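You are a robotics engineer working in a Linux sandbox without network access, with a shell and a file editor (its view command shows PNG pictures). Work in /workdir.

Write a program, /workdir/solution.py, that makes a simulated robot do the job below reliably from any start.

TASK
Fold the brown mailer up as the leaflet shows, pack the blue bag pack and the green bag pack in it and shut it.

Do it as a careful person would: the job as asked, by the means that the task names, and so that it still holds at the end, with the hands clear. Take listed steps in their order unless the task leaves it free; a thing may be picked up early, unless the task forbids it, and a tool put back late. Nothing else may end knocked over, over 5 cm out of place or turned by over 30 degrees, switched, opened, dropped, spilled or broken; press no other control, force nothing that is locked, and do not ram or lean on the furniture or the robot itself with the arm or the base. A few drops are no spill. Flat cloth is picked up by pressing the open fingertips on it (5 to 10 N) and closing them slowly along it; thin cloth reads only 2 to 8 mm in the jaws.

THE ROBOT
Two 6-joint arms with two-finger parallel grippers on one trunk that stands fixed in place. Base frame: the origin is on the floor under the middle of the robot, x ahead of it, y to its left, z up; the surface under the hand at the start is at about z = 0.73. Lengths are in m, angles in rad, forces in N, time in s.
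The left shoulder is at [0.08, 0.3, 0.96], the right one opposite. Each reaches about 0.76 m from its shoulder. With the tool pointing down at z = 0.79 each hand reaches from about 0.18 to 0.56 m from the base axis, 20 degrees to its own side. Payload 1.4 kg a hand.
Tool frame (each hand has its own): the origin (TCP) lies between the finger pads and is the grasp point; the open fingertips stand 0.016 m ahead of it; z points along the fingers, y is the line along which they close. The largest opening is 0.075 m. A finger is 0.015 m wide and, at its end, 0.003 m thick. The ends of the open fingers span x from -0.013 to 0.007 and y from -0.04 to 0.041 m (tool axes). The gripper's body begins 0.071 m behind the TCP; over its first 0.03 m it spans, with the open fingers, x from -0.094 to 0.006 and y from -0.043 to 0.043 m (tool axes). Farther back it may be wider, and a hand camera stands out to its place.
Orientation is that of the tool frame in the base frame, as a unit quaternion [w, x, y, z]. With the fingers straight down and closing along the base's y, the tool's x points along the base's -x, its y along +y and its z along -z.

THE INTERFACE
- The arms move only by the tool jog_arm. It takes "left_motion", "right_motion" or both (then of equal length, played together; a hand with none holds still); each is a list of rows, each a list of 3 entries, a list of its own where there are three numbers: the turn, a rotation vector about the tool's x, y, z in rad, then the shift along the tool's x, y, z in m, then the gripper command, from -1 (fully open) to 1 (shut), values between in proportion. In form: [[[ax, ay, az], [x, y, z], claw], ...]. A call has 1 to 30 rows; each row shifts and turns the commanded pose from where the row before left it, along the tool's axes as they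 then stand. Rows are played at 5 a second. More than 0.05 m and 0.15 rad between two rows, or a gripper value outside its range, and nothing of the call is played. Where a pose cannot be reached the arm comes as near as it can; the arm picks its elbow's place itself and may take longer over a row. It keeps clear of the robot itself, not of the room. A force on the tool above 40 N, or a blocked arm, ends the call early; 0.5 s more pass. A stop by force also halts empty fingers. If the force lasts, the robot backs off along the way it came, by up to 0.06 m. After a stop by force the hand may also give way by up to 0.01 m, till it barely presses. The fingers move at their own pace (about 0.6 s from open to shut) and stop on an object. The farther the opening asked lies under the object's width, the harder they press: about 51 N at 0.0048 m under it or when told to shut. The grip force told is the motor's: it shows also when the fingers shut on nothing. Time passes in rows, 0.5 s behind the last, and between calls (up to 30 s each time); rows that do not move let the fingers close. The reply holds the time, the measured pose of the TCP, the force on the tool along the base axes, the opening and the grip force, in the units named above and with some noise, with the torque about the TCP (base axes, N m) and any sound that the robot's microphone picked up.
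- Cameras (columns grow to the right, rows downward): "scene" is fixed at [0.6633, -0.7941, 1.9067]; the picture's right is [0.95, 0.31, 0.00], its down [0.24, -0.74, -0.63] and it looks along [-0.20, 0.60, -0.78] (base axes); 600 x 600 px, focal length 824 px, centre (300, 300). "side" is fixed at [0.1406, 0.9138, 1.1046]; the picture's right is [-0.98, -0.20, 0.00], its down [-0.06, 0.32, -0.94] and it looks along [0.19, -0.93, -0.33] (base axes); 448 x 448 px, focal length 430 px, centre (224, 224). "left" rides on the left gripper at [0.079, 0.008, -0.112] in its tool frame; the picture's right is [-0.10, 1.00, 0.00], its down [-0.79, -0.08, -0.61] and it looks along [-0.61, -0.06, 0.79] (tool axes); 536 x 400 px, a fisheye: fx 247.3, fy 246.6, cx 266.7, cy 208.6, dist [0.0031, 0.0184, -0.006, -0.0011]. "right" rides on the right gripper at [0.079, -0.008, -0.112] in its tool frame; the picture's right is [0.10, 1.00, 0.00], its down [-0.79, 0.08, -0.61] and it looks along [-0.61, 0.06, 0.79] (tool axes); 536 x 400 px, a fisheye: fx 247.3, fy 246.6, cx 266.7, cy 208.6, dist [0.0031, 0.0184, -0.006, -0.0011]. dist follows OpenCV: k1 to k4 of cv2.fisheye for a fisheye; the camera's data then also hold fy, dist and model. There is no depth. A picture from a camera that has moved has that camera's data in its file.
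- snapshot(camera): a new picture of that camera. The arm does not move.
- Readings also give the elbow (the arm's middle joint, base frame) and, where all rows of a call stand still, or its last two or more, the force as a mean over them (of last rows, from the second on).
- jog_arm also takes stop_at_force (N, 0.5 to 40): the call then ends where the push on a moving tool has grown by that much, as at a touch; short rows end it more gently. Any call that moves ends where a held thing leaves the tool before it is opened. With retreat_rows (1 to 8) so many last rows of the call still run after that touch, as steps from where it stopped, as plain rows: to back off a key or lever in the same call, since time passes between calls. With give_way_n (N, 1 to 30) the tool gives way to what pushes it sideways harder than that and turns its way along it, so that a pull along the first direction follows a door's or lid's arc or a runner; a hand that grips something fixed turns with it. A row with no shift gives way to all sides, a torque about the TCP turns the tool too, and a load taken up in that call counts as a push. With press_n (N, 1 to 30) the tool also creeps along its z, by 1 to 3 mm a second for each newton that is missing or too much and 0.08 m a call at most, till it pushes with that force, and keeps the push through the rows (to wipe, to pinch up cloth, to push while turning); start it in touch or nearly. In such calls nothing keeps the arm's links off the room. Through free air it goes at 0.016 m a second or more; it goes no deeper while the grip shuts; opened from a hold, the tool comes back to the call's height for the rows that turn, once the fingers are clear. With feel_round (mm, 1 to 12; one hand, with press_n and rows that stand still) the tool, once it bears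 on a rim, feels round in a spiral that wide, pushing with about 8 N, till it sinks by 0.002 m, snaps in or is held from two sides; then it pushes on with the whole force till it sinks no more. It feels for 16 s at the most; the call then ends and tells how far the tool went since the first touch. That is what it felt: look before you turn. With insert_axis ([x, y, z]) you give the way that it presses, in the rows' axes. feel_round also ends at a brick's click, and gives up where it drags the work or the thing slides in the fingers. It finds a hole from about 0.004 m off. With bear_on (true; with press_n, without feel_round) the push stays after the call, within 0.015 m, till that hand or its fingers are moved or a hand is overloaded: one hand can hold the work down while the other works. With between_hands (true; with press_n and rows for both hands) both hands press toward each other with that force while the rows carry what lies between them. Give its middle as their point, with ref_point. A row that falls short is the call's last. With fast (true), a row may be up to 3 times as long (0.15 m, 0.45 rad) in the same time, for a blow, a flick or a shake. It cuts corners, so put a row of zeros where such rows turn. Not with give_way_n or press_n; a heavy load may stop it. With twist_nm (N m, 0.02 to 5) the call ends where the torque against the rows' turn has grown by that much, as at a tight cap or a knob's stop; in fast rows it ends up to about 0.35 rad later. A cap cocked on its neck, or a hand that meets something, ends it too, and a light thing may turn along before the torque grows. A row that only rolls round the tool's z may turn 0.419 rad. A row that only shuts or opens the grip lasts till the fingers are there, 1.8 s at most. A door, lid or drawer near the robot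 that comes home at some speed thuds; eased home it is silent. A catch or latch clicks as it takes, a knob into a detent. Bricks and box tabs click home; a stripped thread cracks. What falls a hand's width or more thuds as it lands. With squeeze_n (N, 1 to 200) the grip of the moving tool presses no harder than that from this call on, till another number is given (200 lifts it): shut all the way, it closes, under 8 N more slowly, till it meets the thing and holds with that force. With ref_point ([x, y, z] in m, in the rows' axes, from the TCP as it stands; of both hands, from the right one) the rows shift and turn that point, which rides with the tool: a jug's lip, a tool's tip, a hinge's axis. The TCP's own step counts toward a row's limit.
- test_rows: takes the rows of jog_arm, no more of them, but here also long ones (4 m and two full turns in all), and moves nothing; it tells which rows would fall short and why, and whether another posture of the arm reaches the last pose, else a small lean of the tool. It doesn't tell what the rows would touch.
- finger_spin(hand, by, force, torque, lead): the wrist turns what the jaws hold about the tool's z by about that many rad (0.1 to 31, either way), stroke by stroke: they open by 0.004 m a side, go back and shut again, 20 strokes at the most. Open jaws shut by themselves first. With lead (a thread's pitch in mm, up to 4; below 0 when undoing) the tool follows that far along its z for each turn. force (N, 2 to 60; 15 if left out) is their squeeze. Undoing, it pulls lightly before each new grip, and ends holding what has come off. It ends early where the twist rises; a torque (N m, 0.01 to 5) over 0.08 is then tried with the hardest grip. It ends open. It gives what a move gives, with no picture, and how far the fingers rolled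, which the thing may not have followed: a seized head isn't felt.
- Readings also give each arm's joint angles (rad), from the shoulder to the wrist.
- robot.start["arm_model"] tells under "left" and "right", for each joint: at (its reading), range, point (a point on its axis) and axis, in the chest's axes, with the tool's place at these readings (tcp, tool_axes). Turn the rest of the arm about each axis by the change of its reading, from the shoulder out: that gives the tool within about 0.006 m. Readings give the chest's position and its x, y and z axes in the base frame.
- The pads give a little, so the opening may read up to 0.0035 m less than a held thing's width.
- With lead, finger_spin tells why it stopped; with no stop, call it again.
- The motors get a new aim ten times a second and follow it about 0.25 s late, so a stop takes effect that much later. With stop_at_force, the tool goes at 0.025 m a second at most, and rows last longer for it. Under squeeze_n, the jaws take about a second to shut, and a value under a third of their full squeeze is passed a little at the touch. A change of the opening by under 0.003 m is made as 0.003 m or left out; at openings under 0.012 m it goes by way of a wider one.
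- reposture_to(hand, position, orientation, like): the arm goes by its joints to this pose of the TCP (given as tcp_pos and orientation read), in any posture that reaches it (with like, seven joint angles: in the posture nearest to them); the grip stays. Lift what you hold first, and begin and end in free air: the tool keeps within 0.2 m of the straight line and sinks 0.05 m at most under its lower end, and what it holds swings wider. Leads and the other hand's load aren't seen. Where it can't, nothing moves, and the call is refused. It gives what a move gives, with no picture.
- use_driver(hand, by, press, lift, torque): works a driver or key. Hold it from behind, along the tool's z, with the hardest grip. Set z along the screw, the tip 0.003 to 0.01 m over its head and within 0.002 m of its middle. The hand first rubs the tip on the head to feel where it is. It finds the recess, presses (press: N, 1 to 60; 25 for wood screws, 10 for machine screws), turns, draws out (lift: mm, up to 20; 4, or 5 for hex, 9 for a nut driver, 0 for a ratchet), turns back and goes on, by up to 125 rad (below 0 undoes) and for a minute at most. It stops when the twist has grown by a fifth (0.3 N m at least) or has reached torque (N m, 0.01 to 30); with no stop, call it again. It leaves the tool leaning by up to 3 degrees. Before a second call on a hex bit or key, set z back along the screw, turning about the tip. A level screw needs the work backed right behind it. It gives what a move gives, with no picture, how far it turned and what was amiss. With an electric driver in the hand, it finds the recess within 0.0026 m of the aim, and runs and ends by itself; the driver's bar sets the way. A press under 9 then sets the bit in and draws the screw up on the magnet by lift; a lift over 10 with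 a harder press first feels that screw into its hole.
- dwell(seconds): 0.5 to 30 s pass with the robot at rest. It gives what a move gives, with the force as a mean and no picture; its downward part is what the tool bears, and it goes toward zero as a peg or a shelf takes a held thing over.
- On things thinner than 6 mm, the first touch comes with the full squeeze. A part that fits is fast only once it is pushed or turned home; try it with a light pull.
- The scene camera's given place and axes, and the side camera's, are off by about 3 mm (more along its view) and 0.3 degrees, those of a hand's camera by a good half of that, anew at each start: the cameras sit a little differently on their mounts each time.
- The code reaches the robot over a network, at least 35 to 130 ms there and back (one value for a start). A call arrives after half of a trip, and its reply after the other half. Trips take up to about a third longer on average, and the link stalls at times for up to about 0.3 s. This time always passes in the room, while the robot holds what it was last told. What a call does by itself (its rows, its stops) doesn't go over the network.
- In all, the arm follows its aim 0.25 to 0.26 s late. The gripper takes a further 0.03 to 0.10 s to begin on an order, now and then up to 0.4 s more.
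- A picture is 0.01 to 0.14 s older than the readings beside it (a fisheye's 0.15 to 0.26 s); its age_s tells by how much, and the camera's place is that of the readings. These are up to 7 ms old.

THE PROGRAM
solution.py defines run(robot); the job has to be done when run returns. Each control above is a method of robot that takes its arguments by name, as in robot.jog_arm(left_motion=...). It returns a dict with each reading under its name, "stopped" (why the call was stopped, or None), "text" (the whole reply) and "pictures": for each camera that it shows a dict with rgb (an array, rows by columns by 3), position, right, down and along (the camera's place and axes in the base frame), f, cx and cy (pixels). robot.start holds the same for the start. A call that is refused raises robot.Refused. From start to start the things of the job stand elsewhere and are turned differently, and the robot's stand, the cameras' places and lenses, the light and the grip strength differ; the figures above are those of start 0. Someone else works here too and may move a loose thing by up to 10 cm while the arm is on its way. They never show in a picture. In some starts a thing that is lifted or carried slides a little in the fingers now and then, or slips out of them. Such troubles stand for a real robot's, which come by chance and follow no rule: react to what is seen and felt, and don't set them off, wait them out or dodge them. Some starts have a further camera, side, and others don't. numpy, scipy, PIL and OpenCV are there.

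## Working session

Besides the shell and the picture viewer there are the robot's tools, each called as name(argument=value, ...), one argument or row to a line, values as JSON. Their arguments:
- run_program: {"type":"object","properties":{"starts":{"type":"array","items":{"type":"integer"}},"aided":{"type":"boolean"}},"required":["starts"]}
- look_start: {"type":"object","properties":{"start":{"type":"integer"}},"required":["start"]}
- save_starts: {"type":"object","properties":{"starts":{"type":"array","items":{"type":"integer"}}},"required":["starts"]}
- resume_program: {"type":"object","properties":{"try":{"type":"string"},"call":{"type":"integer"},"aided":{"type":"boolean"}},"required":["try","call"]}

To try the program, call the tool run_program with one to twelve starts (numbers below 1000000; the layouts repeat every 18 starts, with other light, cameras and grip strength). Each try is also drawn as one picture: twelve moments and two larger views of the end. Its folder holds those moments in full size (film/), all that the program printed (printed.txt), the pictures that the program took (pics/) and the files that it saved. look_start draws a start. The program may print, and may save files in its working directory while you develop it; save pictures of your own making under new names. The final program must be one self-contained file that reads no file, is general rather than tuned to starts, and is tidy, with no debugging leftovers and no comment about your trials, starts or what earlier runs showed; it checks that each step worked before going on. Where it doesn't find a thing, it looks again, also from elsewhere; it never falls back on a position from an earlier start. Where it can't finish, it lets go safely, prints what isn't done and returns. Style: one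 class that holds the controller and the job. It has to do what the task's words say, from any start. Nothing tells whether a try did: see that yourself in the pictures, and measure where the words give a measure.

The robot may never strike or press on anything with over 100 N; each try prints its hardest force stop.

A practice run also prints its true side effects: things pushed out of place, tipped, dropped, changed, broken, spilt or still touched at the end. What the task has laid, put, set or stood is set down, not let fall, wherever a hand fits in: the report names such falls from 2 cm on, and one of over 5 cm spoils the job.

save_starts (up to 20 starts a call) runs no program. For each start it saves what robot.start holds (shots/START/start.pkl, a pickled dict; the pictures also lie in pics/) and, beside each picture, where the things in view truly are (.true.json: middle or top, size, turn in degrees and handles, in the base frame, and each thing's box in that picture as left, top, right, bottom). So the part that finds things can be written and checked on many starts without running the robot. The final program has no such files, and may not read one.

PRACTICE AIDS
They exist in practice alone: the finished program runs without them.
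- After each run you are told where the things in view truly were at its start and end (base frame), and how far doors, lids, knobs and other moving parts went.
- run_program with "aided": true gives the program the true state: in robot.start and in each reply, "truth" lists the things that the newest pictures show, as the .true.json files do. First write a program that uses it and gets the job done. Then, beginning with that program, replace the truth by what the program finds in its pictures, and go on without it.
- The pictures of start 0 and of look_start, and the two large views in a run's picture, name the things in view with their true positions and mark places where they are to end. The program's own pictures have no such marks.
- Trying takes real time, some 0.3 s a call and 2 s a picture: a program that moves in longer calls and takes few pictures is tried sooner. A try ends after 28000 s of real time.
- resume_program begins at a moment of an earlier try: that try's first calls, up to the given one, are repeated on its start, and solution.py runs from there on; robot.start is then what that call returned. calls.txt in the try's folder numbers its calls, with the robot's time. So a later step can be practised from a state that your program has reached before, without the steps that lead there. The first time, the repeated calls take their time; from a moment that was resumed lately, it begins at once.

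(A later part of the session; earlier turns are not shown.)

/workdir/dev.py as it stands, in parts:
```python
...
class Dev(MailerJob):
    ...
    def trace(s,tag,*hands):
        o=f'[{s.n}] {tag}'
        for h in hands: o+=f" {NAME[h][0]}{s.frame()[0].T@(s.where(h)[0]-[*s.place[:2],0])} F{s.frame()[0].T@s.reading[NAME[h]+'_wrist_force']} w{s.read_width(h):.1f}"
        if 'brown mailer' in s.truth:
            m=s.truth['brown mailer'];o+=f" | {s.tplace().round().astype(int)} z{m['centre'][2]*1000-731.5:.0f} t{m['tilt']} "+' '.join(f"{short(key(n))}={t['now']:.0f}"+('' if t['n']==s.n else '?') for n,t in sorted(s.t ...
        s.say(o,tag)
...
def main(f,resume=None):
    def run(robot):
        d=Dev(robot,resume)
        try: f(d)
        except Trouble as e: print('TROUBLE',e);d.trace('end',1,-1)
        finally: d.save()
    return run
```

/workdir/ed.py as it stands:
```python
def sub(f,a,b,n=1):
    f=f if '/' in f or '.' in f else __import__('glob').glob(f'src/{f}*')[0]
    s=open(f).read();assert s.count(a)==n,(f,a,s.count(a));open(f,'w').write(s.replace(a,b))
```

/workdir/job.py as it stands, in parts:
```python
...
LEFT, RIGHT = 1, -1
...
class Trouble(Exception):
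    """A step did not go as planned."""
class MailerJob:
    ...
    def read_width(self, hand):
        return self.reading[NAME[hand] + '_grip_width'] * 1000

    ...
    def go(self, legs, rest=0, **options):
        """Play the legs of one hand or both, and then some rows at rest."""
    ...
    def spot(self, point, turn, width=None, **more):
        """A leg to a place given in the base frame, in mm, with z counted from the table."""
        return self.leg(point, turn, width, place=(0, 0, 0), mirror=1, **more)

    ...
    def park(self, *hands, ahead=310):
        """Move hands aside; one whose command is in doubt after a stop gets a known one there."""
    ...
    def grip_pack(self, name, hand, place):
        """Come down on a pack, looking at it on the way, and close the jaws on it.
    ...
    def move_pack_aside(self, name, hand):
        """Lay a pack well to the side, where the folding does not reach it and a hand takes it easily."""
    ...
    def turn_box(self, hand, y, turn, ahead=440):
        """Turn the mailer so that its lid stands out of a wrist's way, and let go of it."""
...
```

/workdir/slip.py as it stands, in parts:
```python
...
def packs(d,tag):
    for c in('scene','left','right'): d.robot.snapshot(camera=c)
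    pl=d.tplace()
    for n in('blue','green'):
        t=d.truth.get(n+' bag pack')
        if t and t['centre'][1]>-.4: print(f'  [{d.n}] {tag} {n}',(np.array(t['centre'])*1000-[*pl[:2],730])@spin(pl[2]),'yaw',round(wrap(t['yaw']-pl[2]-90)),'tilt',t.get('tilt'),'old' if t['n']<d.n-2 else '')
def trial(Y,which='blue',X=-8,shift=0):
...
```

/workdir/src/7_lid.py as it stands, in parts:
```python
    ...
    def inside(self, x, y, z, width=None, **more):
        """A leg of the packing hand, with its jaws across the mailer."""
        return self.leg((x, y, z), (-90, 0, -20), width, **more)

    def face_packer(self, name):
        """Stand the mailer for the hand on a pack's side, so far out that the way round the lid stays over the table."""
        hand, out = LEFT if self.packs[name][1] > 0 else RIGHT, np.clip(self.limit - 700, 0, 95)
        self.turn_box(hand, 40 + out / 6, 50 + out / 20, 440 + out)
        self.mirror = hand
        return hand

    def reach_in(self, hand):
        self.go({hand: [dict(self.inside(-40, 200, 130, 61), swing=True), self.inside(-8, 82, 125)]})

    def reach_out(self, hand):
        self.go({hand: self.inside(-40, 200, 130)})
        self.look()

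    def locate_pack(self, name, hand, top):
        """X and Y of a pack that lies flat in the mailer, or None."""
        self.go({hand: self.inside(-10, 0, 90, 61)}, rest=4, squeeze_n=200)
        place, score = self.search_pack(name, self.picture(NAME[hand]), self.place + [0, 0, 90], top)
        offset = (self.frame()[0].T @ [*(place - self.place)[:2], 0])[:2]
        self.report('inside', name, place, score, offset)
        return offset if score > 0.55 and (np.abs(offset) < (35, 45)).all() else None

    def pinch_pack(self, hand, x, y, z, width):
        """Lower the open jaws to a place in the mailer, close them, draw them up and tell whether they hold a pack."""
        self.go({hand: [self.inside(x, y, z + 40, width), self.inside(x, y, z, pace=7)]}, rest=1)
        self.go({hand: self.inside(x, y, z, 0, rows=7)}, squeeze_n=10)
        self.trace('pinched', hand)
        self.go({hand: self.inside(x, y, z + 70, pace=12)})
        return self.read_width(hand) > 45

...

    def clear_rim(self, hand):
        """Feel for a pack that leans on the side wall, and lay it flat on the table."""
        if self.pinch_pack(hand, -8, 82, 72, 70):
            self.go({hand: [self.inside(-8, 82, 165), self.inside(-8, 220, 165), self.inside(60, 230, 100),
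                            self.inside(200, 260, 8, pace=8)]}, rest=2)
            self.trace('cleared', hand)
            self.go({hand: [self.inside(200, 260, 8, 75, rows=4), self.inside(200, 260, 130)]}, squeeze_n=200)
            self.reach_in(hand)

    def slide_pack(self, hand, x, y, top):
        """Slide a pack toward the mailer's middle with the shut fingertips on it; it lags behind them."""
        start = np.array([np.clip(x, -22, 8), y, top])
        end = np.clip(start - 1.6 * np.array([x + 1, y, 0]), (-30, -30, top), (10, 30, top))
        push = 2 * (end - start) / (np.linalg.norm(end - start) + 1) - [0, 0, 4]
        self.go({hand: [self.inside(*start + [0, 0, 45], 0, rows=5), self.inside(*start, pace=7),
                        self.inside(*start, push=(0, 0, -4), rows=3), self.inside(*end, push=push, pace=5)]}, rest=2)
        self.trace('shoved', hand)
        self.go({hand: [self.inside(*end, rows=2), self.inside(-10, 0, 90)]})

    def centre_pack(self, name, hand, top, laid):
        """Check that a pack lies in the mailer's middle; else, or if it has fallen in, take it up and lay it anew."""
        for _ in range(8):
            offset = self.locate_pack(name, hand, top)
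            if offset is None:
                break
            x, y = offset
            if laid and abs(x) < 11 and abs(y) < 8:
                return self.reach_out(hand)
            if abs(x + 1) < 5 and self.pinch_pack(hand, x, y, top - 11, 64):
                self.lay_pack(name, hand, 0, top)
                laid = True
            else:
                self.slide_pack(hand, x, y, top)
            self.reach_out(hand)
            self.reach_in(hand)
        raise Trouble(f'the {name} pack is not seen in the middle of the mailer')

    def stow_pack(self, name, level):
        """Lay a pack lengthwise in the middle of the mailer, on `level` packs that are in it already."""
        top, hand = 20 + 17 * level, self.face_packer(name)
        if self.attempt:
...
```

```bash
cd /workdir && sed -n 1,60p old/src_v1/7_lid.py && cat lg4.py && cat final.py && cat dev.py && cat whole.py
```

```text
    # ------------------------------------------------------------- packing and lid

    def stow_pack(self, name, level):
        """Lay a pack lengthwise in the middle of the mailer, on `level` packs that are in it already."""
        hand = LEFT if self.packs[name][1] > 0 else RIGHT
        top, turn = 20 + 17 * level, (0, 0, -20)

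        def inside(x, y, z, width=None, **more):
            return self.leg((x, y, z), (-90, 0, turn[2]), width, **more)

        def locate():
            self.go({hand: inside(-10, 0, 90, 61)}, rest=4)
            place, score = self.search_pack(name, self.picture(NAME[hand]), self.place + [0, 0, 90], top)
            self.report('inside', name, place, score)
            offset = self.frame()[0].T @ [*(place - self.place)[:2], top]
            return offset if score > 0.55 and (np.abs(offset[:2]) < (35, 45)).all() else None

        def lay(y):
            self.go({hand: [inside(-4, y, top + 5, pace=10), inside(-4, y, top - 11, pace=8)]}, rest=2)
            self.go({hand: [inside(-4, y, top - 11, 61, rows=4), inside(-4, y, 50, pace=8)]}, squeeze_n=200)

        self.turn_box(hand, 40, 50)
        self.mirror, offset = hand, None
        if self.attempt:
            self.go({hand: dict(inside(-40, 200, 130), swing=True)})
            offset = locate()
            self.go({hand: inside(-40, 200, 130)})
        if offset is None:
            point, turn, middle = self.grip_pack(name, hand,
                                                 self.find_pack(name, hand) if self.attempt else self.packs[name])
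            self.go({hand: [self.spot(point + [0, 0, 20], turn), inside(150, 230, 40),
                            inside(-8, 210, 80), inside(-8, middle, 80)]})
            self.trace('above', hand)
            if self.read_width(hand) < 45:
                raise Trouble(f'the {name} pack has slipped from the jaws')
            lay(middle)
        for _ in range(4):
            offset = locate()
            if offset is None:
                break
            if abs(offset[1]) < 8:
                self.go({hand: inside(-40, 200, 130)})
                self.look()
                return
            x, y = np.clip(offset[0], -12, 8), offset[1]
            self.go({hand: [inside(x, y, 55, 65), inside(x, y, top - 11, pace=7)]}, rest=1)
            self.go({hand: inside(x, y, top - 11, 0, rows=7)}, squeeze_n=10)
            self.trace('again', hand)
            self.go({hand: inside(x, y, top + 5, pace=8)})
            lay(0)
        raise Trouble(f'the {name} pack is not seen in the middle of the mailer')

    def panel_point(self, name, point, **folds):
        R, t = panel_poses({**self.angle, **folds})[name]
        return R @ point + t

    def fold_wing(self, hand):
        """Sweep a wing forward with one finger, then squeeze it toward the lid with the other behind.

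import sys
from dev import *
L=pickle.load(open(f'runs/{sys.argv[1]}/log.pkl','rb'))['log'];a,b=map(int,sys.argv[2:4]);name=(sys.argv[4:] or ['blue'])[0];h=1 if name=='blue' else -1
for e in L:
    if a<=e['n']<=b and e['kind']!='snap':
        j=MailerJob.__new__(MailerJob);j.__dict__.update(e['st']);j.reading=e['r']
        T=e['truth'];m=T['brown mailer'];pl=np.array([m['centre'][0]*1000,m['centre'][1]*1000,m['yaw']+90]);t=T[name+' bag pack']
        R=j.where(h)[1]
        print(e['n'],'tip',(j.where(h)[0]-[*pl[:2],0])@spin(pl[2]),'own',(j.where(h)[0]-[*j.place[:2],0])@spin(j.place[2]),'y-axis',R[:,1]@spin(pl[2])*57.3,'F',np.array(e['r'][NAME[h]+'_wrist_force'])@spin(pl[2]),'w',round(j.read_width(h),1),'pack',(np.array(t['centre'])*1000-[*pl[:2],730])@spin(pl[2]),t['tilt'],'box',pl,m['tilt'],'lid',T['brown mailer lid']['now'],T['brown mailer front wall']['now'])
"""src -> final_solution.py without the dev hooks"""
import build,re,ast
s=open('job.py').read()
s=re.sub(r"(?m)^ *self\.(trace|report|view|snap|mark)\(.*\n","",s)
a="            self.out_of_reach(routes)\n";assert a in s
s=s.replace(a,"            raise Trouble('a pose is out of reach')\n")
a="    def out_of_reach(self, routes):\n        raise Trouble('a pose is out of reach')\n\n";assert a in s
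s=s.replace(a,"")
tree=ast.parse(s)
open('final_solution.py','w').write(s)
for f in ast.walk(tree):
    if isinstance(f,ast.FunctionDef):
        st={n.id for n in ast.walk(f) if isinstance(n,ast.Name) and isinstance(n.ctx,ast.Store)}|{a.arg for a in f.args.args}
        ld={n.id for n in ast.walk(f) if isinstance(n,ast.Name) and isinstance(n.ctx,ast.Load)}
        if st-ld-{'_','self'}: print('unused',f.name,st-ld-{'_','self'})
defs={n.name for n in ast.walk(tree) if isinstance(n,ast.FunctionDef)}
attrs={n.attr for n in ast.walk(tree) if isinstance(n,ast.Attribute) and isinstance(n.ctx,ast.Load)}|{n.id for n in ast.walk(tree) if isinstance(n,ast.Name) and isinstance(n.ctx,ast.Load)}
print('never called',defs-attrs)
own={n.attr for n in ast.walk(tree) if isinstance(n,ast.Attribute) and isinstance(n.value,ast.Name) and n.value.id=='self'}
stored={n.attr for n in ast.walk(tree) if isinstance(n,ast.Attribute) and isinstance(n.ctx,ast.Store)}
print('undefined',own-defs-stored)
print('unused globals',{t.id for n in tree.body if isinstance(n,ast.Assign) for t in ast.walk(n) if isinstance(t,ast.Name) and isinstance(t.ctx,ast.Store)}-attrs)
print(len(s.splitlines()),'lines, longest',max(map(len,s.splitlines())))
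"""dev harness: truth, marks, logs"""
import numpy as np,pickle,re
from job import *
np.set_printoptions(precision=1,suppress=True,linewidth=200)
def key(n):
    w=n.split()[2:]
    s={'left':1,'right':-1}.get(w[0])
    if s: return ({'front ear':'front ear','back ear':'back ear','outer wall':'outer','wall top':'top','inner wall':'inner','lid wing':'wing'}[' '.join(w[1:])],s)
    return w[0]
def short(k): return k if isinstance(k,str) else 'LR'[k[1]<0]+''.join(w[0] for w in k[0].split())
class Spy:
    def __init__(s,robot,job): s.r=robot;s.j=job;s.start=robot.start;s.Refused=robot.Refused
    def __getattr__(s,name):
        def f(**k):
            r=getattr(s.r,name)(**k);j=s.j
            j.n+=1;j.note(r)
            e=dict(kind=name,n=j.n,r={a:b for a,b in r.items() if a not in('pictures','truth')},truth=dict(j.truth),target=dict(j.target),error=dict(j.error),place=j.place.copy(),angle=dict(j.angle),st={a:(b.copy() if isinstance(b,(dict,set)) else b) for a,b in j.__dict__.items() if a not in('robot','log','reading','sounds','go','trace')})
            if name=='snapshot': e.update(c=k['camera'],cam=r['pictures'][k['camera']],r={a:b for a,b in j.reading.items() if a not in('pictures','truth')},kind='snap')
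            j.log.append(e)
            if r.get('stopped') or any('out of reach' in a for a in r): j.say(f"STOP {j.n} {r['stopped']} {[(a,r[a]) for a in r if 'out of reach' in a]}")
            for a in r:
                if 'sound' in a or 'hear' in a: j.say(f'SOUND {j.n} {r[a]}')
            return r
        return f
class Dev(MailerJob):
    DRY=False
    def __init__(s,robot,resume=None):
        s.n=0;s.truth={};s.log=[]
        if resume:
            if isinstance(resume[1],int):
                e=[e for e in pickle.load(open(f'/workdir/runs/{resume[0]}/log.pkl','rb'))['log'] if e['n']==resume[1]][0];st=dict(e['st'],reading=e['r'],sounds=[])
                if e['kind']=='snap':
                    e=[e for e in pickle.load(open(f'/workdir/runs/{resume[0]}/log.pkl','rb'))['log'] if e['n']==resume[1]+1][0];st.update(place=e['st']['place'],angle=e['st']['angle'])
            else: st=pickle.load(open(f'/workdir/runs/{resume[0]}/state_{resume[1]}.pkl','rb'))
            if 'cmd' in st:
                robot.start['arm_model']=st['model'];MailerJob.__init__(s,robot)
                for h,n in NAME.items():
                    s.command[h]=st['cmd'][n];s.width[h]=(1-st['grip'][n])*37.5;s.error[h]=st['par'][n];s.target[h]=st['qc'][n];s.aim[h]=st['aim'][n];s.heading[h]=st['dir'][n];s.sightings[h]=st['obs'][n]
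                s.n=st['n'];s.truth=st['truth']
            else: s.adrift=set();s.clicks=0;s.__dict__.update(st)
            if not s.DRY and 'left_tcp_pos' in robot.start: s.reading=robot.start
        else: MailerJob.__init__(s,robot)
        s.robot=Spy(robot,s);s.note(robot.start)
    def note(s,r):
        t=r.get('truth')
        if t:
            for x in (t['things'] if isinstance(t,dict) else t): s.truth[x['name']]=dict(x,n=s.n)
    def tplace(s):
        m=s.truth['brown mailer'];return np.array([m['centre'][0]*1000,m['centre'][1]*1000,wrap(m['yaw']+90)])
    def tangles(s): return {key(n):t['now'] for n,t in s.truth.items() if 'now' in t}
    def cheat(s,*cams):
        for c in cams: s.robot.snapshot(camera=c)
        s.place=s.tplace();s.angle.update(s.tangles())
    def trace(s,tag,*hands):
        o=f'[{s.n}] {tag}'
        for h in hands: o+=f" {NAME[h][0]}{s.frame()[0].T@(s.where(h)[0]-[*s.place[:2],0])} F{s.frame()[0].T@s.reading[NAME[h]+'_wrist_force']} w{s.read_width(h):.1f}"
        if 'brown mailer' in s.truth:
            m=s.truth['brown mailer'];o+=f" | {s.tplace().round().astype(int)} z{m['centre'][2]*1000-731.5:.0f} t{m['tilt']} "+' '.join(f"{short(key(n))}={t['now']:.0f}"+('' if t['n']==s.n else '?') for n,t in sorted(s.truth.items()) if 'now' in t and abs(t['now'])>1.9 and not re.search(s.HIDE,n))
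        s.say(o,tag)
    def view(s,*a,**k): pass
    def withdraw(s):
        import sys
        s.say(f'[{s.n}] WITHDRAW {sys.exc_info()[1]}');MailerJob.withdraw(s)
    QUIET=();HIDE='xx'
    def report(s,tag,*a):
        if tag=='look':
            pl,an,sh,c,un=a;o=f'[{s.n}] look {pl} {sh:.2f} {c} '
            T=s.tangles() if 'brown mailer' in s.truth else None
            if T is not None: o+=f"err {(pl-s.tplace()+180)%360-180} t{s.truth['brown mailer']['tilt']} "
            o+=' '.join(f'{short(k)}={v:.0f}'+(f"({T.get(k,0):.0f})" if T is not None else '') for k,v in an.items() if k in tuple(un)+s.loose or T is not None and abs(T.get(k,0)-v)>10)
            return s.say(o,tag)
        o=f'[{s.n}] {tag} '+' '.join(f'{x:.2f}' if isinstance(x,(float,np.floating)) else str(x) for x in a)
        if tag=='blank' and 'brown mailer' in s.truth: o+=f' err {(a[0]-s.tplace()+180)%360-180}'
        if tag in('pack','near','laid','inside') and a[0]+' bag pack' in s.truth:
            t=s.truth[a[0]+' bag pack'];o+=f" err {(a[1]-[t['centre'][0]*1000,t['centre'][1]*1000,t['yaw']]+90)%180-90}"
        s.say(o,tag)
    def say(s,o,tag=''):
        open('full.txt','a').write(o+'\n')
        if not(s.QUIET is True or tag in s.QUIET): print(o)
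    def snap(s,*cams):
        for c in cams: s.robot.snapshot(camera=c)
    def mark(s,name):
        st={k:v for k,v in s.__dict__.items() if k not in('robot','log','go','trace')};st['reading']={k:v for k,v in s.reading.items() if k!='pictures'}
        pickle.dump(st,open(f'state_{name}.pkl','wb'));s.say(f"MARK {name} {s.n} t={s.reading.get('time_s')}",'mark')
    def save(s): pickle.dump(dict(log=s.log,links=s.links,truth=s.truth),open('log.pkl','wb'))
    def route(s,hand,legs):
        st=MailerJob.route(s,hand,legs)
        if st and not s.DRY:
            q=min((x[0] for x in st),key=lambda q:s.slack(hand,q))
            if s.slack(hand,q)<.01:
                import sys;f=sys._getframe(1);names=[]
                while f: names.append(f.f_code.co_name);f=f.f_back
                s.say(f'TIGHT {s.n} {NAME[hand]} {s.slack(hand,q):.2f} {np.array2string(q,precision=2)} {[n for n in names if n not in("go","<dictcomp>")][:2]}')
        return st
    def out_of_reach(s,routes):
        for h,st in routes.items():
            for i,x in enumerate(st):
                if s.slack(h,x[0])<-.05: (print if s.DRY else s.say)(f'REACH {s.n} {NAME[h]} {i} {len(st)} {np.array2string(x[0],precision=2)}');break
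        if not s.DRY: raise Trouble('reach')
def main(f,resume=None):
    def run(robot):
        d=Dev(robot,resume)
        try: f(d)
        except Trouble as e: print('TROUBLE',e);d.trace('end',1,-1)
        finally: d.save()
    return run
import sys; sys.path.insert(0,'/workdir')
from dev import *
def f(d):
    d.QUIET=True
    d.work()
run=main(f)
```

```bash
cd /workdir && ls runs | tail -30 && grep -h "inside\|shoved\|displaced\|fallen\|end " runs/100*/printed.txt runs/101*/printed.txt | cut -c1-220 | head -70
```

```text
090_start61
091_start1005
091_start1011
091_start1012
091_start1014
091_start1015
091_start1016
091_start30
091_start55
092_start1011
093_start30
094_start1011
095_start64
095_start65
095_start66
095_start67
095_start68
095_start69
095_start70
095_start71
095_start72
095_start73
095_start74
095_start75
096_start52
097_start52
098_start52
099_start52
100_start52
101_start52
  [284] displaced blue [-20.1  22.6  11. ] yaw 1 tilt 0 
[284] displaced l[-31.6  23.9  23. ] F[ 2.7 -5.6  1.8] w0.0 | [535  54  56] z-0 t0 
  [288] fallen blue [-20.1  22.6  11. ] yaw 1 tilt 0 
MARK fallen 288 t=811.5
[315] inside blue [504.2  57.6 145.2] 0.85 [-20.1  21.9] err [-0.8  4.6 -0.8]
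[317] inside blue [504.2  57.6 145.2] 0.86 [-20.1  21.9] err [-0.8  4.6 -0.8]
  [321] shoved blue [-13.4  13.8  11. ] yaw 1 tilt 0 
[321] shoved l[-4.5  5.7 21.3] F[-1.9  8.7  5.9] w0.0 | [539  56  55] z-0 t0 
[330] inside blue [517.8  58.1 144.9] 0.86 [-13.   14.1] err [-2.2  5.1 -1.1]
  [334] shoved blue [-7.9  7.9 11. ] yaw 1 tilt 0 
[334] shoved l[-4.3  4.6 21.4] F[-2.1  9.4  5.3] w0.0 | [541  56  55] z-0 t0 
[343] inside blue [527.8  58.1 144.9] 0.86 [-8.7  8. ] err [-2.2  4.1 -1.1]
  [347] shoved blue [-4.5  2.9 11. ] yaw 1 tilt 0 
[347] shoved l[-2.1  2.7 21.7] F[-3.4  9.1  3.9] w0.0 | [541  56  55] z-0 t0 
[356] inside blue [533.9  59.6 145. ] 0.85 [-4.   3.9] err [-2.1  5.6 -1. ]
  [362] shoved blue [-4.8  1.5 11. ] yaw 1 tilt 0 
[362] shoved l[-0.7  6.2 21.2] F[-2.1  9.4  5.6] w0.0 | [542  58  54] z-0 t0 
[371] inside blue [535.8  59.7 144. ] 0.86 [-4.4  1.8] err [-2.2  4.7 -1. ]
  [377] shoved blue [-4.8  1.5 11. ] yaw 0 tilt 0 
[377] shoved l[-2.7  7.2 20.8] F[-3.1  9.2  5.6] w0.0 | [542  59  54] z-0 t0 
[386] inside blue [536.1  62.6 143.5] 0.86 [-3.2  2.6] err [-1.9  6.6 -0.5]
[402] inside blue [538.3  59.4 143.9] 0.86 [-3.8 -1.6] err [-2.7  4.4 -1.1]
  [410] end blue [-3.2 -2.4 11. ] yaw 1 tilt 0 
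  [284] displaced blue [ 7.8 23.8 11. ] yaw 0 tilt 0 
[284] displaced l[19.4 27.  21.5] F[-3.7  6.7  5.3] w0.0 | [539  63  55] z-0 t0 
  [288] fallen blue [ 8.4 22.9 11. ] yaw 0 tilt 0 
MARK fallen 288 t=811.8
[315] inside blue [523.   88.1 144.6] 0.87 [ 7.9 23.4] err [-2.   5.1 -0.4]
[317] inside blue [523.   88.1 144.6] 0.86 [ 7.9 23.4] err [-2.   5.1 -0.4]
  [321] shoved blue [ 2.7  3.1 11. ] yaw 0 tilt 0 
[321] shoved l[ -3.  -11.3  21.7] F[ 0.9 10.   7.2] w0.0 | [543  58  55] z-0 t0 
[330] inside blue [540.1  67.  144.5] 0.86 [2.3 2.8] err [-1.9  5.  -0.5]
  [340] shoved blue [ 1.4 -0.2 11. ] yaw 0 tilt 0 
[340] shoved l[-2.4  4.2 21.1] F[0.3 8.8 4.3] w0.0 | [545  63  53] z-0 t0 
[349] inside blue [543.2  68.1 143.1] 0.86 [ 0.7 -0.1] err [-2.8  4.1  0.1]
  [359] shoved blue [ 4.1 -1.8 11. ] yaw 0 tilt 0 
[359] shoved l[ 1.6  2.2 23.1] F[ 3.7 -1.4  5.2] w0.0 | [546  68  51] z-0 t0 
[368] inside blue [547.9  74.6 140.7] 0.86 [ 3.8 -1.4] err [-2.1  4.6 -0.3]
  [378] shoved blue [ 2.6 -3.1 11. ] yaw 0 tilt 0 
[378] shoved l[-2.4  0.7 23.3] F[ 3.  -5.7  2.7] w0.0 | [550  74  50] z-0 t0 
[387] inside blue [550.9  78.8 139.5] 0.86 [ 1.7 -1.2] err [-2.1  4.8 -0.5]
  [397] shoved blue [ 2. -5. 11.] yaw 0 tilt 0 
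[397] shoved l[ 0.   2.9 22.4] F[ 4.  -7.1  3.4] w0.0 | [554  84  46] z-0 t0 
[406] inside blue [556.9  87.  135.8] 0.87 [ 1.7 -3.2] err [-2.1  5.  -0.2]
  [416] shoved blue [ 2.8 -4.2 11. ] yaw -1 tilt 0 
[416] shoved l[-1.   3.  22.5] F[ 4.1 -7.1  2.8] w0.0 | [559  89  45] z-0 t0 
[425] inside blue [563.6  92.8 134.8] 0.86 [ 3.9 -5.3] err [-0.4  4.8  0.8]
  [435] shoved blue [ 4.3 -4.2 11. ] yaw -1 tilt 0 
[435] shoved l[-0.7  4.7 22.6] F[ 4.1 -7.1  3.3] w0.0 | [564  94  44] z-0 t0 
[444] inside blue [568.1  99.2 133.6] 0.86 [ 4.  -3.1] err [-1.9  5.2  0.6]
  [454] shoved blue [ 7.4 -5.1 11. ] yaw -1 tilt 0 
[454] shoved l[ 3.7  0.7 22.2] F[ 5.7 -6.8  4.5] w0.5 | [572 104  41] z-0 t0 
[496] inside blue [542.2  64.6 142.7] 0.85 [ 7.8 -2.4] err [-2.8  5.6 -0.3]
[498] inside blue [543.7  63.1 142.7] 0.85 [ 7.5 -4.5] err [-1.3  4.1 -0.3]
  [502] shoved blue [ 1.8 -2.4 11. ] yaw -1 tilt 0 
[502] shoved l[ 1.7  2.7 23.4] F[ 2.5 -6.3  2.8] w0.0 | [537  56  54] z-0 t0 
[511] inside blue [538.8  60.9 143.7] 0.85 [ 2.5 -2.5] err [-1.2  4.9  0.7]
  [521] shoved blue [ 2.6 -1.8 11. ] yaw -2 tilt 0 
[521] shoved l[ 1.7  4.  22.3] F[ 2.5 -6.7  2.4] w0.0 | [542  64  53] z-0 t0 
[530] inside blue [542.   70.9 140.5] 0.86 [ 2.8 -0.4] err [-3.   5.9 -0.5]
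[546] inside blue [539.7  68.9 140.7] 0.86 [-3.8 -1.6] err [-2.3  4.9 -1.3]
  [554] end blue [-3.8 -1.7 11. ] yaw 0 tilt 0 
```

```bash
cd /workdir && grep -l "again" runs/0[6-9]*/full.txt 2>/dev/null; cat ed.py; python - <<'E'
import re
s=open('src/7_lid.py').read()
a=s.index('    def pinch_pack'); b=s.index('    def panel_point')
new='''    def clear_rim(self, hand):
        """Feel for a pack that leans on the side wall, and lay it flat on the table."""
        self.go({hand: [self.inside(-8, 82, 112, 70), self.inside(-8, 82, 72, pace=7)]}, rest=1)
        self.go({hand: self.inside(-8, 82, 72, 0, rows=7)}, squeeze_n=10)
        self.trace('pinched', hand)
        self.go({hand: self.inside(-8, 82, 142, pace=12)})
        if self.read_width(hand) > 45:
            self.go({hand: [self.inside(-8, 82, 165), self.inside(-8, 220, 165), self.inside(60, 230, 100),
                            self.inside(200, 260, 8, pace=8)]}, rest=2)
            self.trace('cleared', hand)
            self.go({hand: [self.inside(200, 260, 8, 75, rows=4), self.inside(200, 260, 130)]}, squeeze_n=200)
            self.reach_in(hand)

    def slide_pack(self, hand, x, y, top):
        """Slide a pack toward the mailer's middle with the shut fingertips on it; it lags behind them."""
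        start = np.array([np.clip(x, -22, 2), y, top])
        end = np.clip(start - 1.6 * np.array([x + 2, y, 0]), (-30, -30, top), (4, 30, top))
        push = 2 * (end - start) / (np.linalg.norm(end - start) + 1) - [0, 0, 4]
        self.go({hand: [self.inside(*start + [0, 0, 45], 0, rows=5), self.inside(*start, pace=7),
                        self.inside(*start, push=(0, 0, -4), rows=3), self.inside(*end, push=push, pace=5)]}, rest=2)
        self.trace('shoved', hand)
        self.go({hand: [self.inside(*end, rows=2), self.inside(-10, 0, 90)]})

    def centre_pack(self, name, hand, top):
        """Check that a pack lies flat in the mailer's middle, and slide it there if it does not."""
        for _ in range(6):
            offset = self.locate_pack(name, hand, top)
            if offset is None:
                break
            if (np.abs(offset) < (12, 9)).all():
                return self.reach_out(hand)
            self.slide_pack(hand, *offset, top)
            self.reach_out(hand)
            self.reach_in(hand)
        raise Trouble(f'the {name} pack is not seen in the middle of the mailer')

    def stow_pack(self, name, level):
        """Lay a pack lengthwise in the middle of the mailer, on `level` packs that are in it already."""
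        top, hand = 20 + 17 * level, self.face_packer(name)
        if self.attempt:
            self.reach_in(hand)
            self.clear_rim(hand)
            if self.locate_pack(name, hand, top) is not None:
                return self.centre_pack(name, hand, top)
            self.reach_out(hand)
            self.turn_box(hand, -70, 0)
            self.move_pack_aside(name, hand)
            self.park(LEFT, RIGHT)
            hand = self.face_packer(name)
        point, turn, middle = self.grip_pack(name, hand, self.packs[name])
        for legs in ([self.spot(point + [0, 0, 20], turn), self.inside(150, 230, 40),
                      self.inside(-8, 210, 80), self.inside(-8, middle, 80)],
                     [self.inside(-4, middle, top + 5, pace=10), self.inside(-4, middle, top - 11, pace=8)]):
            self.go({hand: legs}, rest=2)
            self.trace('above', hand)
            if self.read_width(hand) < 45:
                raise Trouble(f'the {name} pack has slipped from the jaws')
        self.go({hand: [self.inside(-4, middle, top - 11, 61, rows=4), self.inside(-4, middle, 50, pace=8)]}, squeeze_n=200)
        self.centre_pack(name, hand, top)

'''
open('src/7_lid.py','w').write(s[:a]+new+s[b:])
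E
python build.py; cat build.py
```

```text
runs/060_start9/full.txt
runs/064_start29/full.txt
runs/097_start52/full.txt
def sub(f,a,b,n=1):
    f=f if '/' in f or '.' in f else __import__('glob').glob(f'src/{f}*')[0]
    s=open(f).read();assert s.count(a)==n,(f,a,s.count(a));open(f,'w').write(s.replace(a,b))
import glob
open('/workdir/job.py','w').write(''.join(open(f).read() for f in sorted(glob.glob('/workdir/src/*.py'))))
```

```bash
cd /workdir && python - <<'E'
from ed import sub
sub('7_lid',"""        for legs in ([self.spot(point + [0, 0, 20], turn), self.inside(150, 230, 40),
                      self.inside(-8, 210, 80), self.inside(-8, middle, 80)],
                     [self.inside(-4, middle, top + 5, pace=10), self.inside(-4, middle, top - 11, pace=8)]):
            self.go({hand: legs}, rest=2)
            self.trace('above', hand)
            if self.read_width(hand) < 45:
                raise Trouble(f'the {name} pack has slipped from the jaws')
        self.go(""","""        self.go({hand: [self.spot(point + [0, 0, 20], turn), self.inside(150, 230, 40),
                        self.inside(-8, 210, 80), self.inside(-8, middle, 80)]})
        self.trace('above', hand)
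        self.check_pack(name, hand)
        self.go({hand: [self.inside(-4, middle, top + 5, pace=10), self.inside(-4, middle, top - 11, pace=8)]}, rest=2)
        self.check_pack(name, hand)
        self.go(""")
sub('7_lid',"""    def stow_pack(self""","""    def check_pack(self, name, hand):
        if self.read_width(hand) < 45:
            raise Trouble(f'the {name} pack has slipped from the jaws')

    def stow_pack(self""")
E
python build.py
cat > solution.py <<'E'
import sys; sys.path.insert(0,'/workdir')
from slip import *
run=main(trial(25,'green',-8,0),('085_start52','roll_side1'))
E
```

```text
(no output)
```

resume_program(
  try="085_start52",
  call=255,
  aided=true,
)

```text
start 52: the program ran to its end; ended at 1031 s after 155 calls; force stops 0; side effects: green bag pack was let fall 5 cm into its place; picture: runs/102_start52/film.png
truly, at the start (base frame, m): brown mailer middle [0.508, -0.143, 0.731], turned 29.0 degrees; blue bag pack middle [0.609, 0.276, 0.738], turned 138.0 degrees; brown mailer inside top [0.506, -0.139, 0.733], turned 29.0 degrees; green bag pack middle [0.58, -0.358, 0.738], turned -87.0 degrees; brown mailer left inner wall middle [0.344, -0.235, 0.731], turned to -0.0 degrees (shut 90.0, open 0.0); brown mailer left front ear middle [0.449, -0.27, 0.731], turned to -0.0 degrees (shut 90.0, open 0.0); brown mailer left wall top middle [0.372, -0.219, 0.731], turned to -0.0 degrees (shut 90.0, open 0.0); brown mailer left outer wall middle [0.401, -0.203, 0.731], turned to -0.0 degrees (shut 90.0, open 0.0); brown mailer tuck flap middle [0.389, 0.07, 0.731], turned to -0.0 degrees (shut 90.0, open 0.0)
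truly, at the end (base frame, m): brown mailer middle [0.539, -0.06, 0.731], turned -144.0 degrees; blue bag pack middle [0.54, -0.06, 0.741], turned 35.0 degrees; brown mailer inside top [0.542, -0.064, 0.733], turned -144.0 degrees; green bag pack middle [0.53, -0.061, 0.758], turned -144.0 degrees; brown mailer right lid wing middle [0.488, -0.166, 0.843], turned to 0.3 degrees (shut 90.0, open 0.0); brown mailer right wall top middle [0.466, -0.113, 0.791], turned to 81.4 degrees (shut 90.0, open 0.0); brown mailer right outer wall middle [0.463, -0.115, 0.761], turned to 89.6 degrees (shut 90.0, open 0.0); brown mailer right inner wall middle [0.469, -0.111, 0.763], turned to 97.8 degrees (shut 90.0, open 0.0); brown mailer tuck flap middle [0.574, -0.108, 0.921], turned to 0.0 degrees (shut 90.0, open 0.0); brown mailer lid middle [0.572, -0.106, 0.843], turned to -1.5 degrees (shut 90.0, open 0.0); brown mailer back wall middle [0.571, -0.104, 0.761], turned to 89.4 degrees (shut 90.0, open 0.0)
truly, parts that move: brown mailer left inner wall turns from 90 (shut) to 0 (open) degrees: -0 at the start, -0 to 98.7 on the way, 98.7 at the end; brown mailer left front ear turns from 90 (shut) to 0 (open) degrees: -0 at the start, -0 to 89.5 on the way, 89.5 at the end; brown mailer left wall top turns from 90 (shut) to 0 (open) degrees: -0 at the start, -0 to 80.6 on the way, 80.6 at the end; brown mailer left outer wall turns from 90 (shut) to 0 (open) degrees: -0 at the start, -0 to 89.6 on the way, 89.6 at the end; brown mailer tuck flap turns from 90 (shut) to 0 (open) degrees: -0 at the start, -0 to -0 on the way, 0 at the end; brown mailer front wall turns from 90 (shut) to 0 (open) degrees: 90.4 at the start, 89.7 to 90.4 on the way, 90.2 at the end; brown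 mailer right inner wall turns from 90 (shut) to 0 (open) degrees: 97.8 at the start, 97.8 to 97.8 on the way, 97.8 at the end; brown mailer right wall top turns from 90 (shut) to 0 (open) degrees: 81.4 at the start, 81.4 to 81.4 on the way, 81.4 at the end
[273] near blue [432.  475.5   0. ] 0.74 err [-4.   5.5 -1. ]
[275] near blue [431.  477.5   0. ] 0.68 err [-5.   7.5 -1. ]
[279] above l[-5.1 -4.5 81. ] F[-1.   8.  -0.8] w54.2 | [535  54  56] z-0 t0 
[283] inside blue [532.9  61.1 145.6] 0.85 [0.2 3.2] err [-3.1  5.1  0.6]
[310] near green [ 436.5 -470.5    0. ] 0.75 err [-0.5  3.5 -1. ]
[312] near green [ 437.  -471.5    0. ] 0.69 err [ 0.   2.5 -1. ]
  [320] fallen blue [ 0.  0. 11.] yaw 0 tilt 0 
  [320] fallen green [ -1.7 -26.9  28. ] yaw -180 tilt 0 
MARK fallen 320 t=889.0
Setback: let go on purpose.
[320] WITHDRAW let go on purpose
  [344] pinched blue [ 0.6  0.8 11. ] yaw -1 tilt 0 
  [344] pinched green [ -1.4 -27.4  28. ] yaw -180 tilt 0 
[344] pinched r[-8.3 87.1 68.7] F[-0.2  2.   0.9] w0.0 | [539 -60 -54] z-0 t0 
[347] inside green [514.  -67.6  35.4] 0.77 [-5.5 24.9] err [-2.   7.4 -0.6]
[349] inside green [514.  -67.6  35.4] 0.77 [-5.5 24.9] err [-2.   7.4 -0.6]
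  [354] shoved blue [ 0.6  0.8 11. ] yaw -1 tilt 0 
  [354] shoved green [ 6.2 15.3 28. ] yaw 179 tilt 0 
[354] shoved r[  2.7 -16.1  36.5] F[-1.5  9.9  3.7] w0.0 | [539 -60 -54] z-0 t0 
[363] inside green [551.1 -50.8  35.6] 0.72 [  2.9 -15.2] err [-3.9  5.2  0.6]
  [367] shoved blue [ 0.6  0.8 11. ] yaw -1 tilt 0 
  [367] shoved green [ -5.4 -10.9  28. ] yaw 179 tilt 0 
[367] shoved r[-8.4 13.6 38.5] F[ 1.4 -7.3  3.5] w0.0 | [539 -60 -54] z-0 t0 
[376] inside green [524.2 -55.1  35.6] 0.75 [-9.2  9.4] err [-2.8  6.9  0.6]
  [380] shoved blue [ 0.6  0.8 11. ] yaw -1 tilt 0 
  [380] shoved green [ 7.9  9.1 28. ] yaw -180 tilt 0 
[380] shoved r[ 6.6 -6.9 37.1] F[-2.   9.4  3.5] w0.0 | [539 -60 -54] z-0 t0 
[389] inside green [548.  -53.6  35.6] 0.74 [  3.5 -11. ] err [-3.   7.4 -0.4]
  [393] shoved blue [ 0.6  0.8 11. ] yaw -1 tilt 0 
  [393] shoved green [-4.5 -7.9 28. ] yaw -180 tilt 0 
[393] shoved r[-9.7  9.4 37.7] F[ 3.  -6.7  1.9] w0.0 | [539 -60 -54] z-0 t0 
[402] inside green [526.7 -54.9  35.7] 0.77 [-7.5  7. ] err [-3.3  6.1 -0.3]
  [410] end blue [ 0.6  0.8 11. ] yaw -1 tilt 0 
  [410] end green [-4.5 -7.9 28. ] yaw -180 tilt 0
```

```bash
cd /workdir && python - <<'E'
from ed import sub
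sub('7_lid',"""with the shut fingertips on it; it lags behind them.\"\"\"
        start = np.array([np.clip(x, -22, 2), y, top])
        end = np.clip(start - 1.6 * np.array([x + 2, y, 0]),""","""with the shut fingertips on it; on bare card it lags behind them.\"\"\"
        start, lead = np.array([np.clip(x, -22, 2), y, top]), 1.5 if top < 30 else 0.9
        end = np.clip(start - lead * np.array([x + 2, y, 0]),""")
E
python build.py
cat > solution.py <<'E'
import sys; sys.path.insert(0,'/workdir')
from slip import *
run=main(trial(70,'green',-8,0),('085_start52','roll_side1'))
E
```

```text
(no output)
```

resume_program(
  try="085_start52",
  call=255,
  aided=true,
)

```text
start 52: the program ran to its end; ended at 1054 s after 156 calls; force stops 0; side effects: none; picture: runs/103_start52/film.png
truly, at the start (base frame, m): brown mailer middle [0.508, -0.143, 0.731], turned 29.0 degrees; blue bag pack middle [0.609, 0.276, 0.738], turned 138.0 degrees; brown mailer inside top [0.506, -0.139, 0.733], turned 29.0 degrees; green bag pack middle [0.58, -0.358, 0.738], turned -87.0 degrees; brown mailer left inner wall middle [0.344, -0.235, 0.731], turned to -0.0 degrees (shut 90.0, open 0.0); brown mailer left front ear middle [0.449, -0.27, 0.731], turned to -0.0 degrees (shut 90.0, open 0.0); brown mailer left wall top middle [0.372, -0.219, 0.731], turned to -0.0 degrees (shut 90.0, open 0.0); brown mailer left outer wall middle [0.401, -0.203, 0.731], turned to -0.0 degrees (shut 90.0, open 0.0); brown mailer tuck flap middle [0.389, 0.07, 0.731], turned to -0.0 degrees (shut 90.0, open 0.0)
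truly, at the end (base frame, m): brown mailer middle [0.543, -0.065, 0.731], turned -146.0 degrees; blue bag pack middle [0.543, -0.064, 0.741], turned 34.0 degrees; brown mailer inside top [0.545, -0.068, 0.733], turned -146.0 degrees; green bag pack middle [0.539, -0.068, 0.758], turned -147.0 degrees; brown mailer right lid wing middle [0.489, -0.169, 0.843], turned to 0.3 degrees (shut 90.0, open 0.0); brown mailer right wall top middle [0.469, -0.115, 0.791], turned to 81.5 degrees (shut 90.0, open 0.0); brown mailer right outer wall middle [0.466, -0.117, 0.761], turned to 89.6 degrees (shut 90.0, open 0.0); brown mailer right inner wall middle [0.472, -0.113, 0.763], turned to 97.7 degrees (shut 90.0, open 0.0); brown mailer tuck flap middle [0.576, -0.113, 0.921], turned to 0.0 degrees (shut 90.0, open 0.0); brown mailer lid middle [0.575, -0.111, 0.843], turned to -1.1 degrees (shut 90.0, open 0.0); brown mailer back wall middle [0.574, -0.109, 0.761], turned to 89.4 degrees (shut 90.0, open 0.0)
truly, parts that move: brown mailer left inner wall turns from 90 (shut) to 0 (open) degrees: -0 at the start, -0 to 98.7 on the way, 98.6 at the end; brown mailer left front ear turns from 90 (shut) to 0 (open) degrees: -0 at the start, -0 to 89.5 on the way, 89.5 at the end; brown mailer left wall top turns from 90 (shut) to 0 (open) degrees: -0 at the start, -0 to 80.6 on the way, 80.6 at the end; brown mailer left outer wall turns from 90 (shut) to 0 (open) degrees: -0 at the start, -0 to 89.6 on the way, 89.6 at the end; brown mailer tuck flap turns from 90 (shut) to 0 (open) degrees: -0 at the start, -0 to -0 on the way, 0 at the end; brown mailer front wall turns from 90 (shut) to 0 (open) degrees: 90.4 at the start, 89.7 to 90.4 on the way, 90.1 at the end; brown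 mailer right inner wall turns from 90 (shut) to 0 (open) degrees: 97.8 at the start, 97.7 to 97.8 on the way, 97.7 at the end; brown mailer right wall top turns from 90 (shut) to 0 (open) degrees: 81.4 at the start, 81.4 to 81.5 on the way, 81.5 at the end
[273] near blue [433.5 475.5   0. ] 0.76 err [-2.5  5.5 -1. ]
[275] near blue [431.  477.5   0. ] 0.68 err [-5.   7.5 -1. ]
[279] above l[-5.1 -8.8 81.2] F[0.5 7.5 0.3] w54.2 | [535  54  56] z-0 t0 
[283] inside blue [533.2  59.7 145.7] 0.86 [-0.2  1.1] err [-1.8  5.7  0.7]
[310] near green [ 436.5 -472.     0. ] 0.75 err [-0.5  2.  -1. ]
[312] near green [ 437.  -471.5    0. ] 0.72 err [ 0.   2.5 -1. ]
  [320] fallen blue [-0.8  0.6 11. ] yaw -1 tilt 0 
  [320] fallen green [ -4.9 -59.5  57. ] yaw -180 tilt 31 
MARK fallen 320 t=888.5
Setback: let go on purpose.
[320] WITHDRAW let go on purpose
  [344] pinched blue [-0.8  0.6 11. ] yaw -1 tilt 0 
  [344] pinched green [ -6.1 -56.1  55. ] yaw 179 tilt 29 
[344] pinched r[-9.  86.3 70.4] F[-0.1  1.2  1.9] w54.0 | [539 -58 -54] z-0 t0 
  [350] cleared blue [-0.8  0.6 11. ] yaw -1 tilt 0 
  [350] cleared green [ 200.4 -221.    12. ] yaw -180 tilt 4 
[350] cleared r[202.6 257.1  10. ] F[-3.9  1.7  3.2] w54.0 | [539 -58 -54] z-0 t0 
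[354] inside green [ 479.3 -113.1   55.3] -0.14 [13.8 80.9] err [ 1.3 56.9 19.3]
[371] pack green [ 484. -348.   36.] 0.74 err [6. 2. 0.]
[373] near green [ 475.5 -346.    36. ] 0.76 err [-2.5  4.   0. ]
[375] near green [ 476. -347.   36.] 0.69 err [-2.  3.  0.]
[378] aside r[-31.1 543.1   5. ] F[0.2 1.  3.3] w53.7 | [467  66   0] z-0 t0 
[380] laid green [ 431.5 -475.5    0. ] 0.77 err [-0.5  1.5  1. ]
[393] near green [ 432. -475.    0.] 0.77 err [0. 2. 1.]
[395] near green [ 431. -473.    0.] 0.72 err [-1.  4.  1.]
[399] above r[-7.1 -6.2 83.4] F[ 0.1  8.5 -0.3] w53.7 | [540 -61 -55] z-0 t0 
[403] inside green [536.6 -62.1  33. ] 0.76 [2.7 3.1] err [-2.4  5.9 -0. ]
  [411] end blue [-0.8  0.6 11. ] yaw 0 tilt 0 
  [411] end green [ 0.3 -5.  28. ] yaw 179 tilt 0
```

```bash
cd /workdir && cat > solution.py <<'E'
import sys; sys.path.insert(0,'/workdir')
from slip import *
run=main(trial(42,'green',-8,0),('085_start52','roll_side1'))
E
```

```text
(no output)
```

resume_program(
  try="085_start52",
  call=255,
  aided=true,
)

```text
start 52: the program ran to its end; ended at 1053 s after 156 calls; force stops 0; side effects: none; picture: runs/104_start52/film.png
truly, at the start (base frame, m): brown mailer middle [0.508, -0.143, 0.731], turned 29.0 degrees; blue bag pack middle [0.609, 0.276, 0.738], turned 138.0 degrees; brown mailer inside top [0.506, -0.139, 0.733], turned 29.0 degrees; green bag pack middle [0.58, -0.358, 0.738], turned -87.0 degrees; brown mailer left inner wall middle [0.344, -0.235, 0.731], turned to -0.0 degrees (shut 90.0, open 0.0); brown mailer left front ear middle [0.449, -0.27, 0.731], turned to -0.0 degrees (shut 90.0, open 0.0); brown mailer left wall top middle [0.372, -0.219, 0.731], turned to -0.0 degrees (shut 90.0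, open 0.0); brown mailer left outer wall middle [0.401, -0.203, 0.731], turned to -0.0 degrees (shut 90.0, open 0.0); brown mailer tuck flap middle [0.389, 0.07, 0.731], turned to -0.0 degrees (shut 90.0, open 0.0)
truly, at the end (base frame, m): brown mailer middle [0.542, -0.067, 0.731], turned -144.0 degrees; blue bag pack middle [0.541, -0.068, 0.741], turned 36.0 degrees; brown mailer inside top [0.544, -0.07, 0.733], turned -144.0 degrees; green bag pack middle [0.536, -0.071, 0.758], turned -145.0 degrees; brown mailer right lid wing middle [0.491, -0.174, 0.843], turned to 0.1 degrees (shut 90.0, open 0.0); brown mailer right wall top middle [0.469, -0.12, 0.791], turned to 81.5 degrees (shut 90.0, open 0.0); brown mailer right outer wall middle [0.466, -0.122, 0.761], turned to 89.6 degrees (shut 90.0, open 0.0); brown mailer right inner wall middle [0.472, -0.118, 0.763], turned to 97.8 degrees (shut 90.0, open 0.0); brown mailer tuck flap middle [0.576, -0.114, 0.921], turned to 0.0 degrees (shut 90.0, open 0.0); brown mailer lid middle [0.575, -0.113, 0.843], turned to -1.2 degrees (shut 90.0, open 0.0); brown mailer back wall middle [0.574, -0.111, 0.761], turned to 89.5 degrees (shut 90.0, open 0.0)
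truly, parts that move: brown mailer left inner wall turns from 90 (shut) to 0 (open) degrees: -0 at the start, -0 to 98.7 on the way, 98.6 at the end; brown mailer left front ear turns from 90 (shut) to 0 (open) degrees: -0 at the start, -0 to 89.5 on the way, 89.5 at the end; brown mailer left wall top turns from 90 (shut) to 0 (open) degrees: -0 at the start, -0 to 80.6 on the way, 80.6 at the end; brown mailer left outer wall turns from 90 (shut) to 0 (open) degrees: -0 at the start, -0 to 89.6 on the way, 89.6 at the end; brown mailer tuck flap turns from 90 (shut) to 0 (open) degrees: -0 at the start, -0 to -0 on the way, 0 at the end; brown mailer front wall turns from 90 (shut) to 0 (open) degrees: 90.4 at the start, 89.9 to 90.4 on the way, 90.3 at the end; brown mailer right inner wall turns from 90 (shut) to 0 (open) degrees: 97.8 at the start, 97.8 to 97.8 on the way, 97.8 at the end; brown mailer right wall top turns from 90 (shut) to 0 (open) degrees: 81.4 at the start, 81.4 to 81.5 on the way, 81.5 at the end
[273] near blue [432.  475.5   0. ] 0.75 err [-4.   5.5 -1. ]
[275] near blue [432.5 477.5   0. ] 0.69 err [-3.5  7.5 -1. ]
[279] above l[-4.9 -1.9 80.5] F[-1.   7.2 -0.7] w54.0 | [534  55  56] z-0 t0 
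[283] inside blue [533.3  61.7 145.5] 0.85 [0.2 3.2] err [-1.7  5.7  0.5]
[310] near green [ 435. -472.    0.] 0.75 err [-2.  2. -1.]
[312] near green [ 437.  -471.5    0. ] 0.72 err [ 0.   2.5 -1. ]
  [320] fallen blue [-0.6 -0.8 11. ] yaw -1 tilt 0 
  [320] fallen green [ -3.  -39.9  51. ] yaw -180 tilt 24 
MARK fallen 320 t=887.2
Setback: let go on purpose.
[320] WITHDRAW let go on purpose
  [344] pinched blue [-0.6 -0.8 11. ] yaw 0 tilt 0 
  [344] pinched green [ -4.6 -38.7  51. ] yaw 179 tilt 24 
[344] pinched r[-7.5 87.7 69.8] F[-0.3  0.8  1.9] w54.0 | [538 -60 -54] z-0 t0 
  [350] cleared blue [-0.6 -0.8 11. ] yaw 0 tilt 0 
  [350] cleared green [ 203.5 -204.7   10. ] yaw 179 tilt 2 
[350] cleared r[202.8 260.4   8.5] F[-3.7  1.9  2.1] w54.0 | [538 -60 -54] z-0 t0 
[354] inside green [594.3 -39.4  15.6] -0.14 [ 18.4 -57.5] err [-76.7 -54.4 -19.4]
[371] pack green [ 496. -344.   36.] 0.75 err [5. 1. 1.]
[373] near green [ 490.5 -342.    36. ] 0.76 err [-0.5  3.   1. ]
[375] near green [ 489.5 -340.    36. ] 0.69 err [-1.5  5.   1. ]
[378] aside r[-27.6 542.4   5.3] F[-0.7  0.2  4.5] w54.2 | [467  64   0] z-0 t0 
[380] laid green [ 433.  -475.5    0. ] 0.76 err [-1.   0.5  1. ]
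[393] near green [ 433.5 -473.5    0. ] 0.78 err [-0.5  2.5  1. ]
[395] near green [ 434.  -474.5    0. ] 0.71 err [0.  1.5 1. ]
[399] above r[-6.4  0.7 81.9] F[-1.   7.4 -0.6] w54.0 | [539 -62 -55] z-0 t0 
[403] inside green [532.8 -66.3  34.8] 0.77 [3.5 7.3] err [-3.2  4.7 -0.2]
  [411] end blue [ 0.2 -1.4 11. ] yaw 0 tilt 0 
  [411] end green [-0.3 -7.2 28. ] yaw 179 tilt 0
```

```bash
cd /workdir && cat > solution.py <<'E'
import sys; sys.path.insert(0,'/workdir')
from slip import *
run=main(trial(45,'blue',-8,0),('085_start52','roll_side1'))
E
```

```text
(no output)
```

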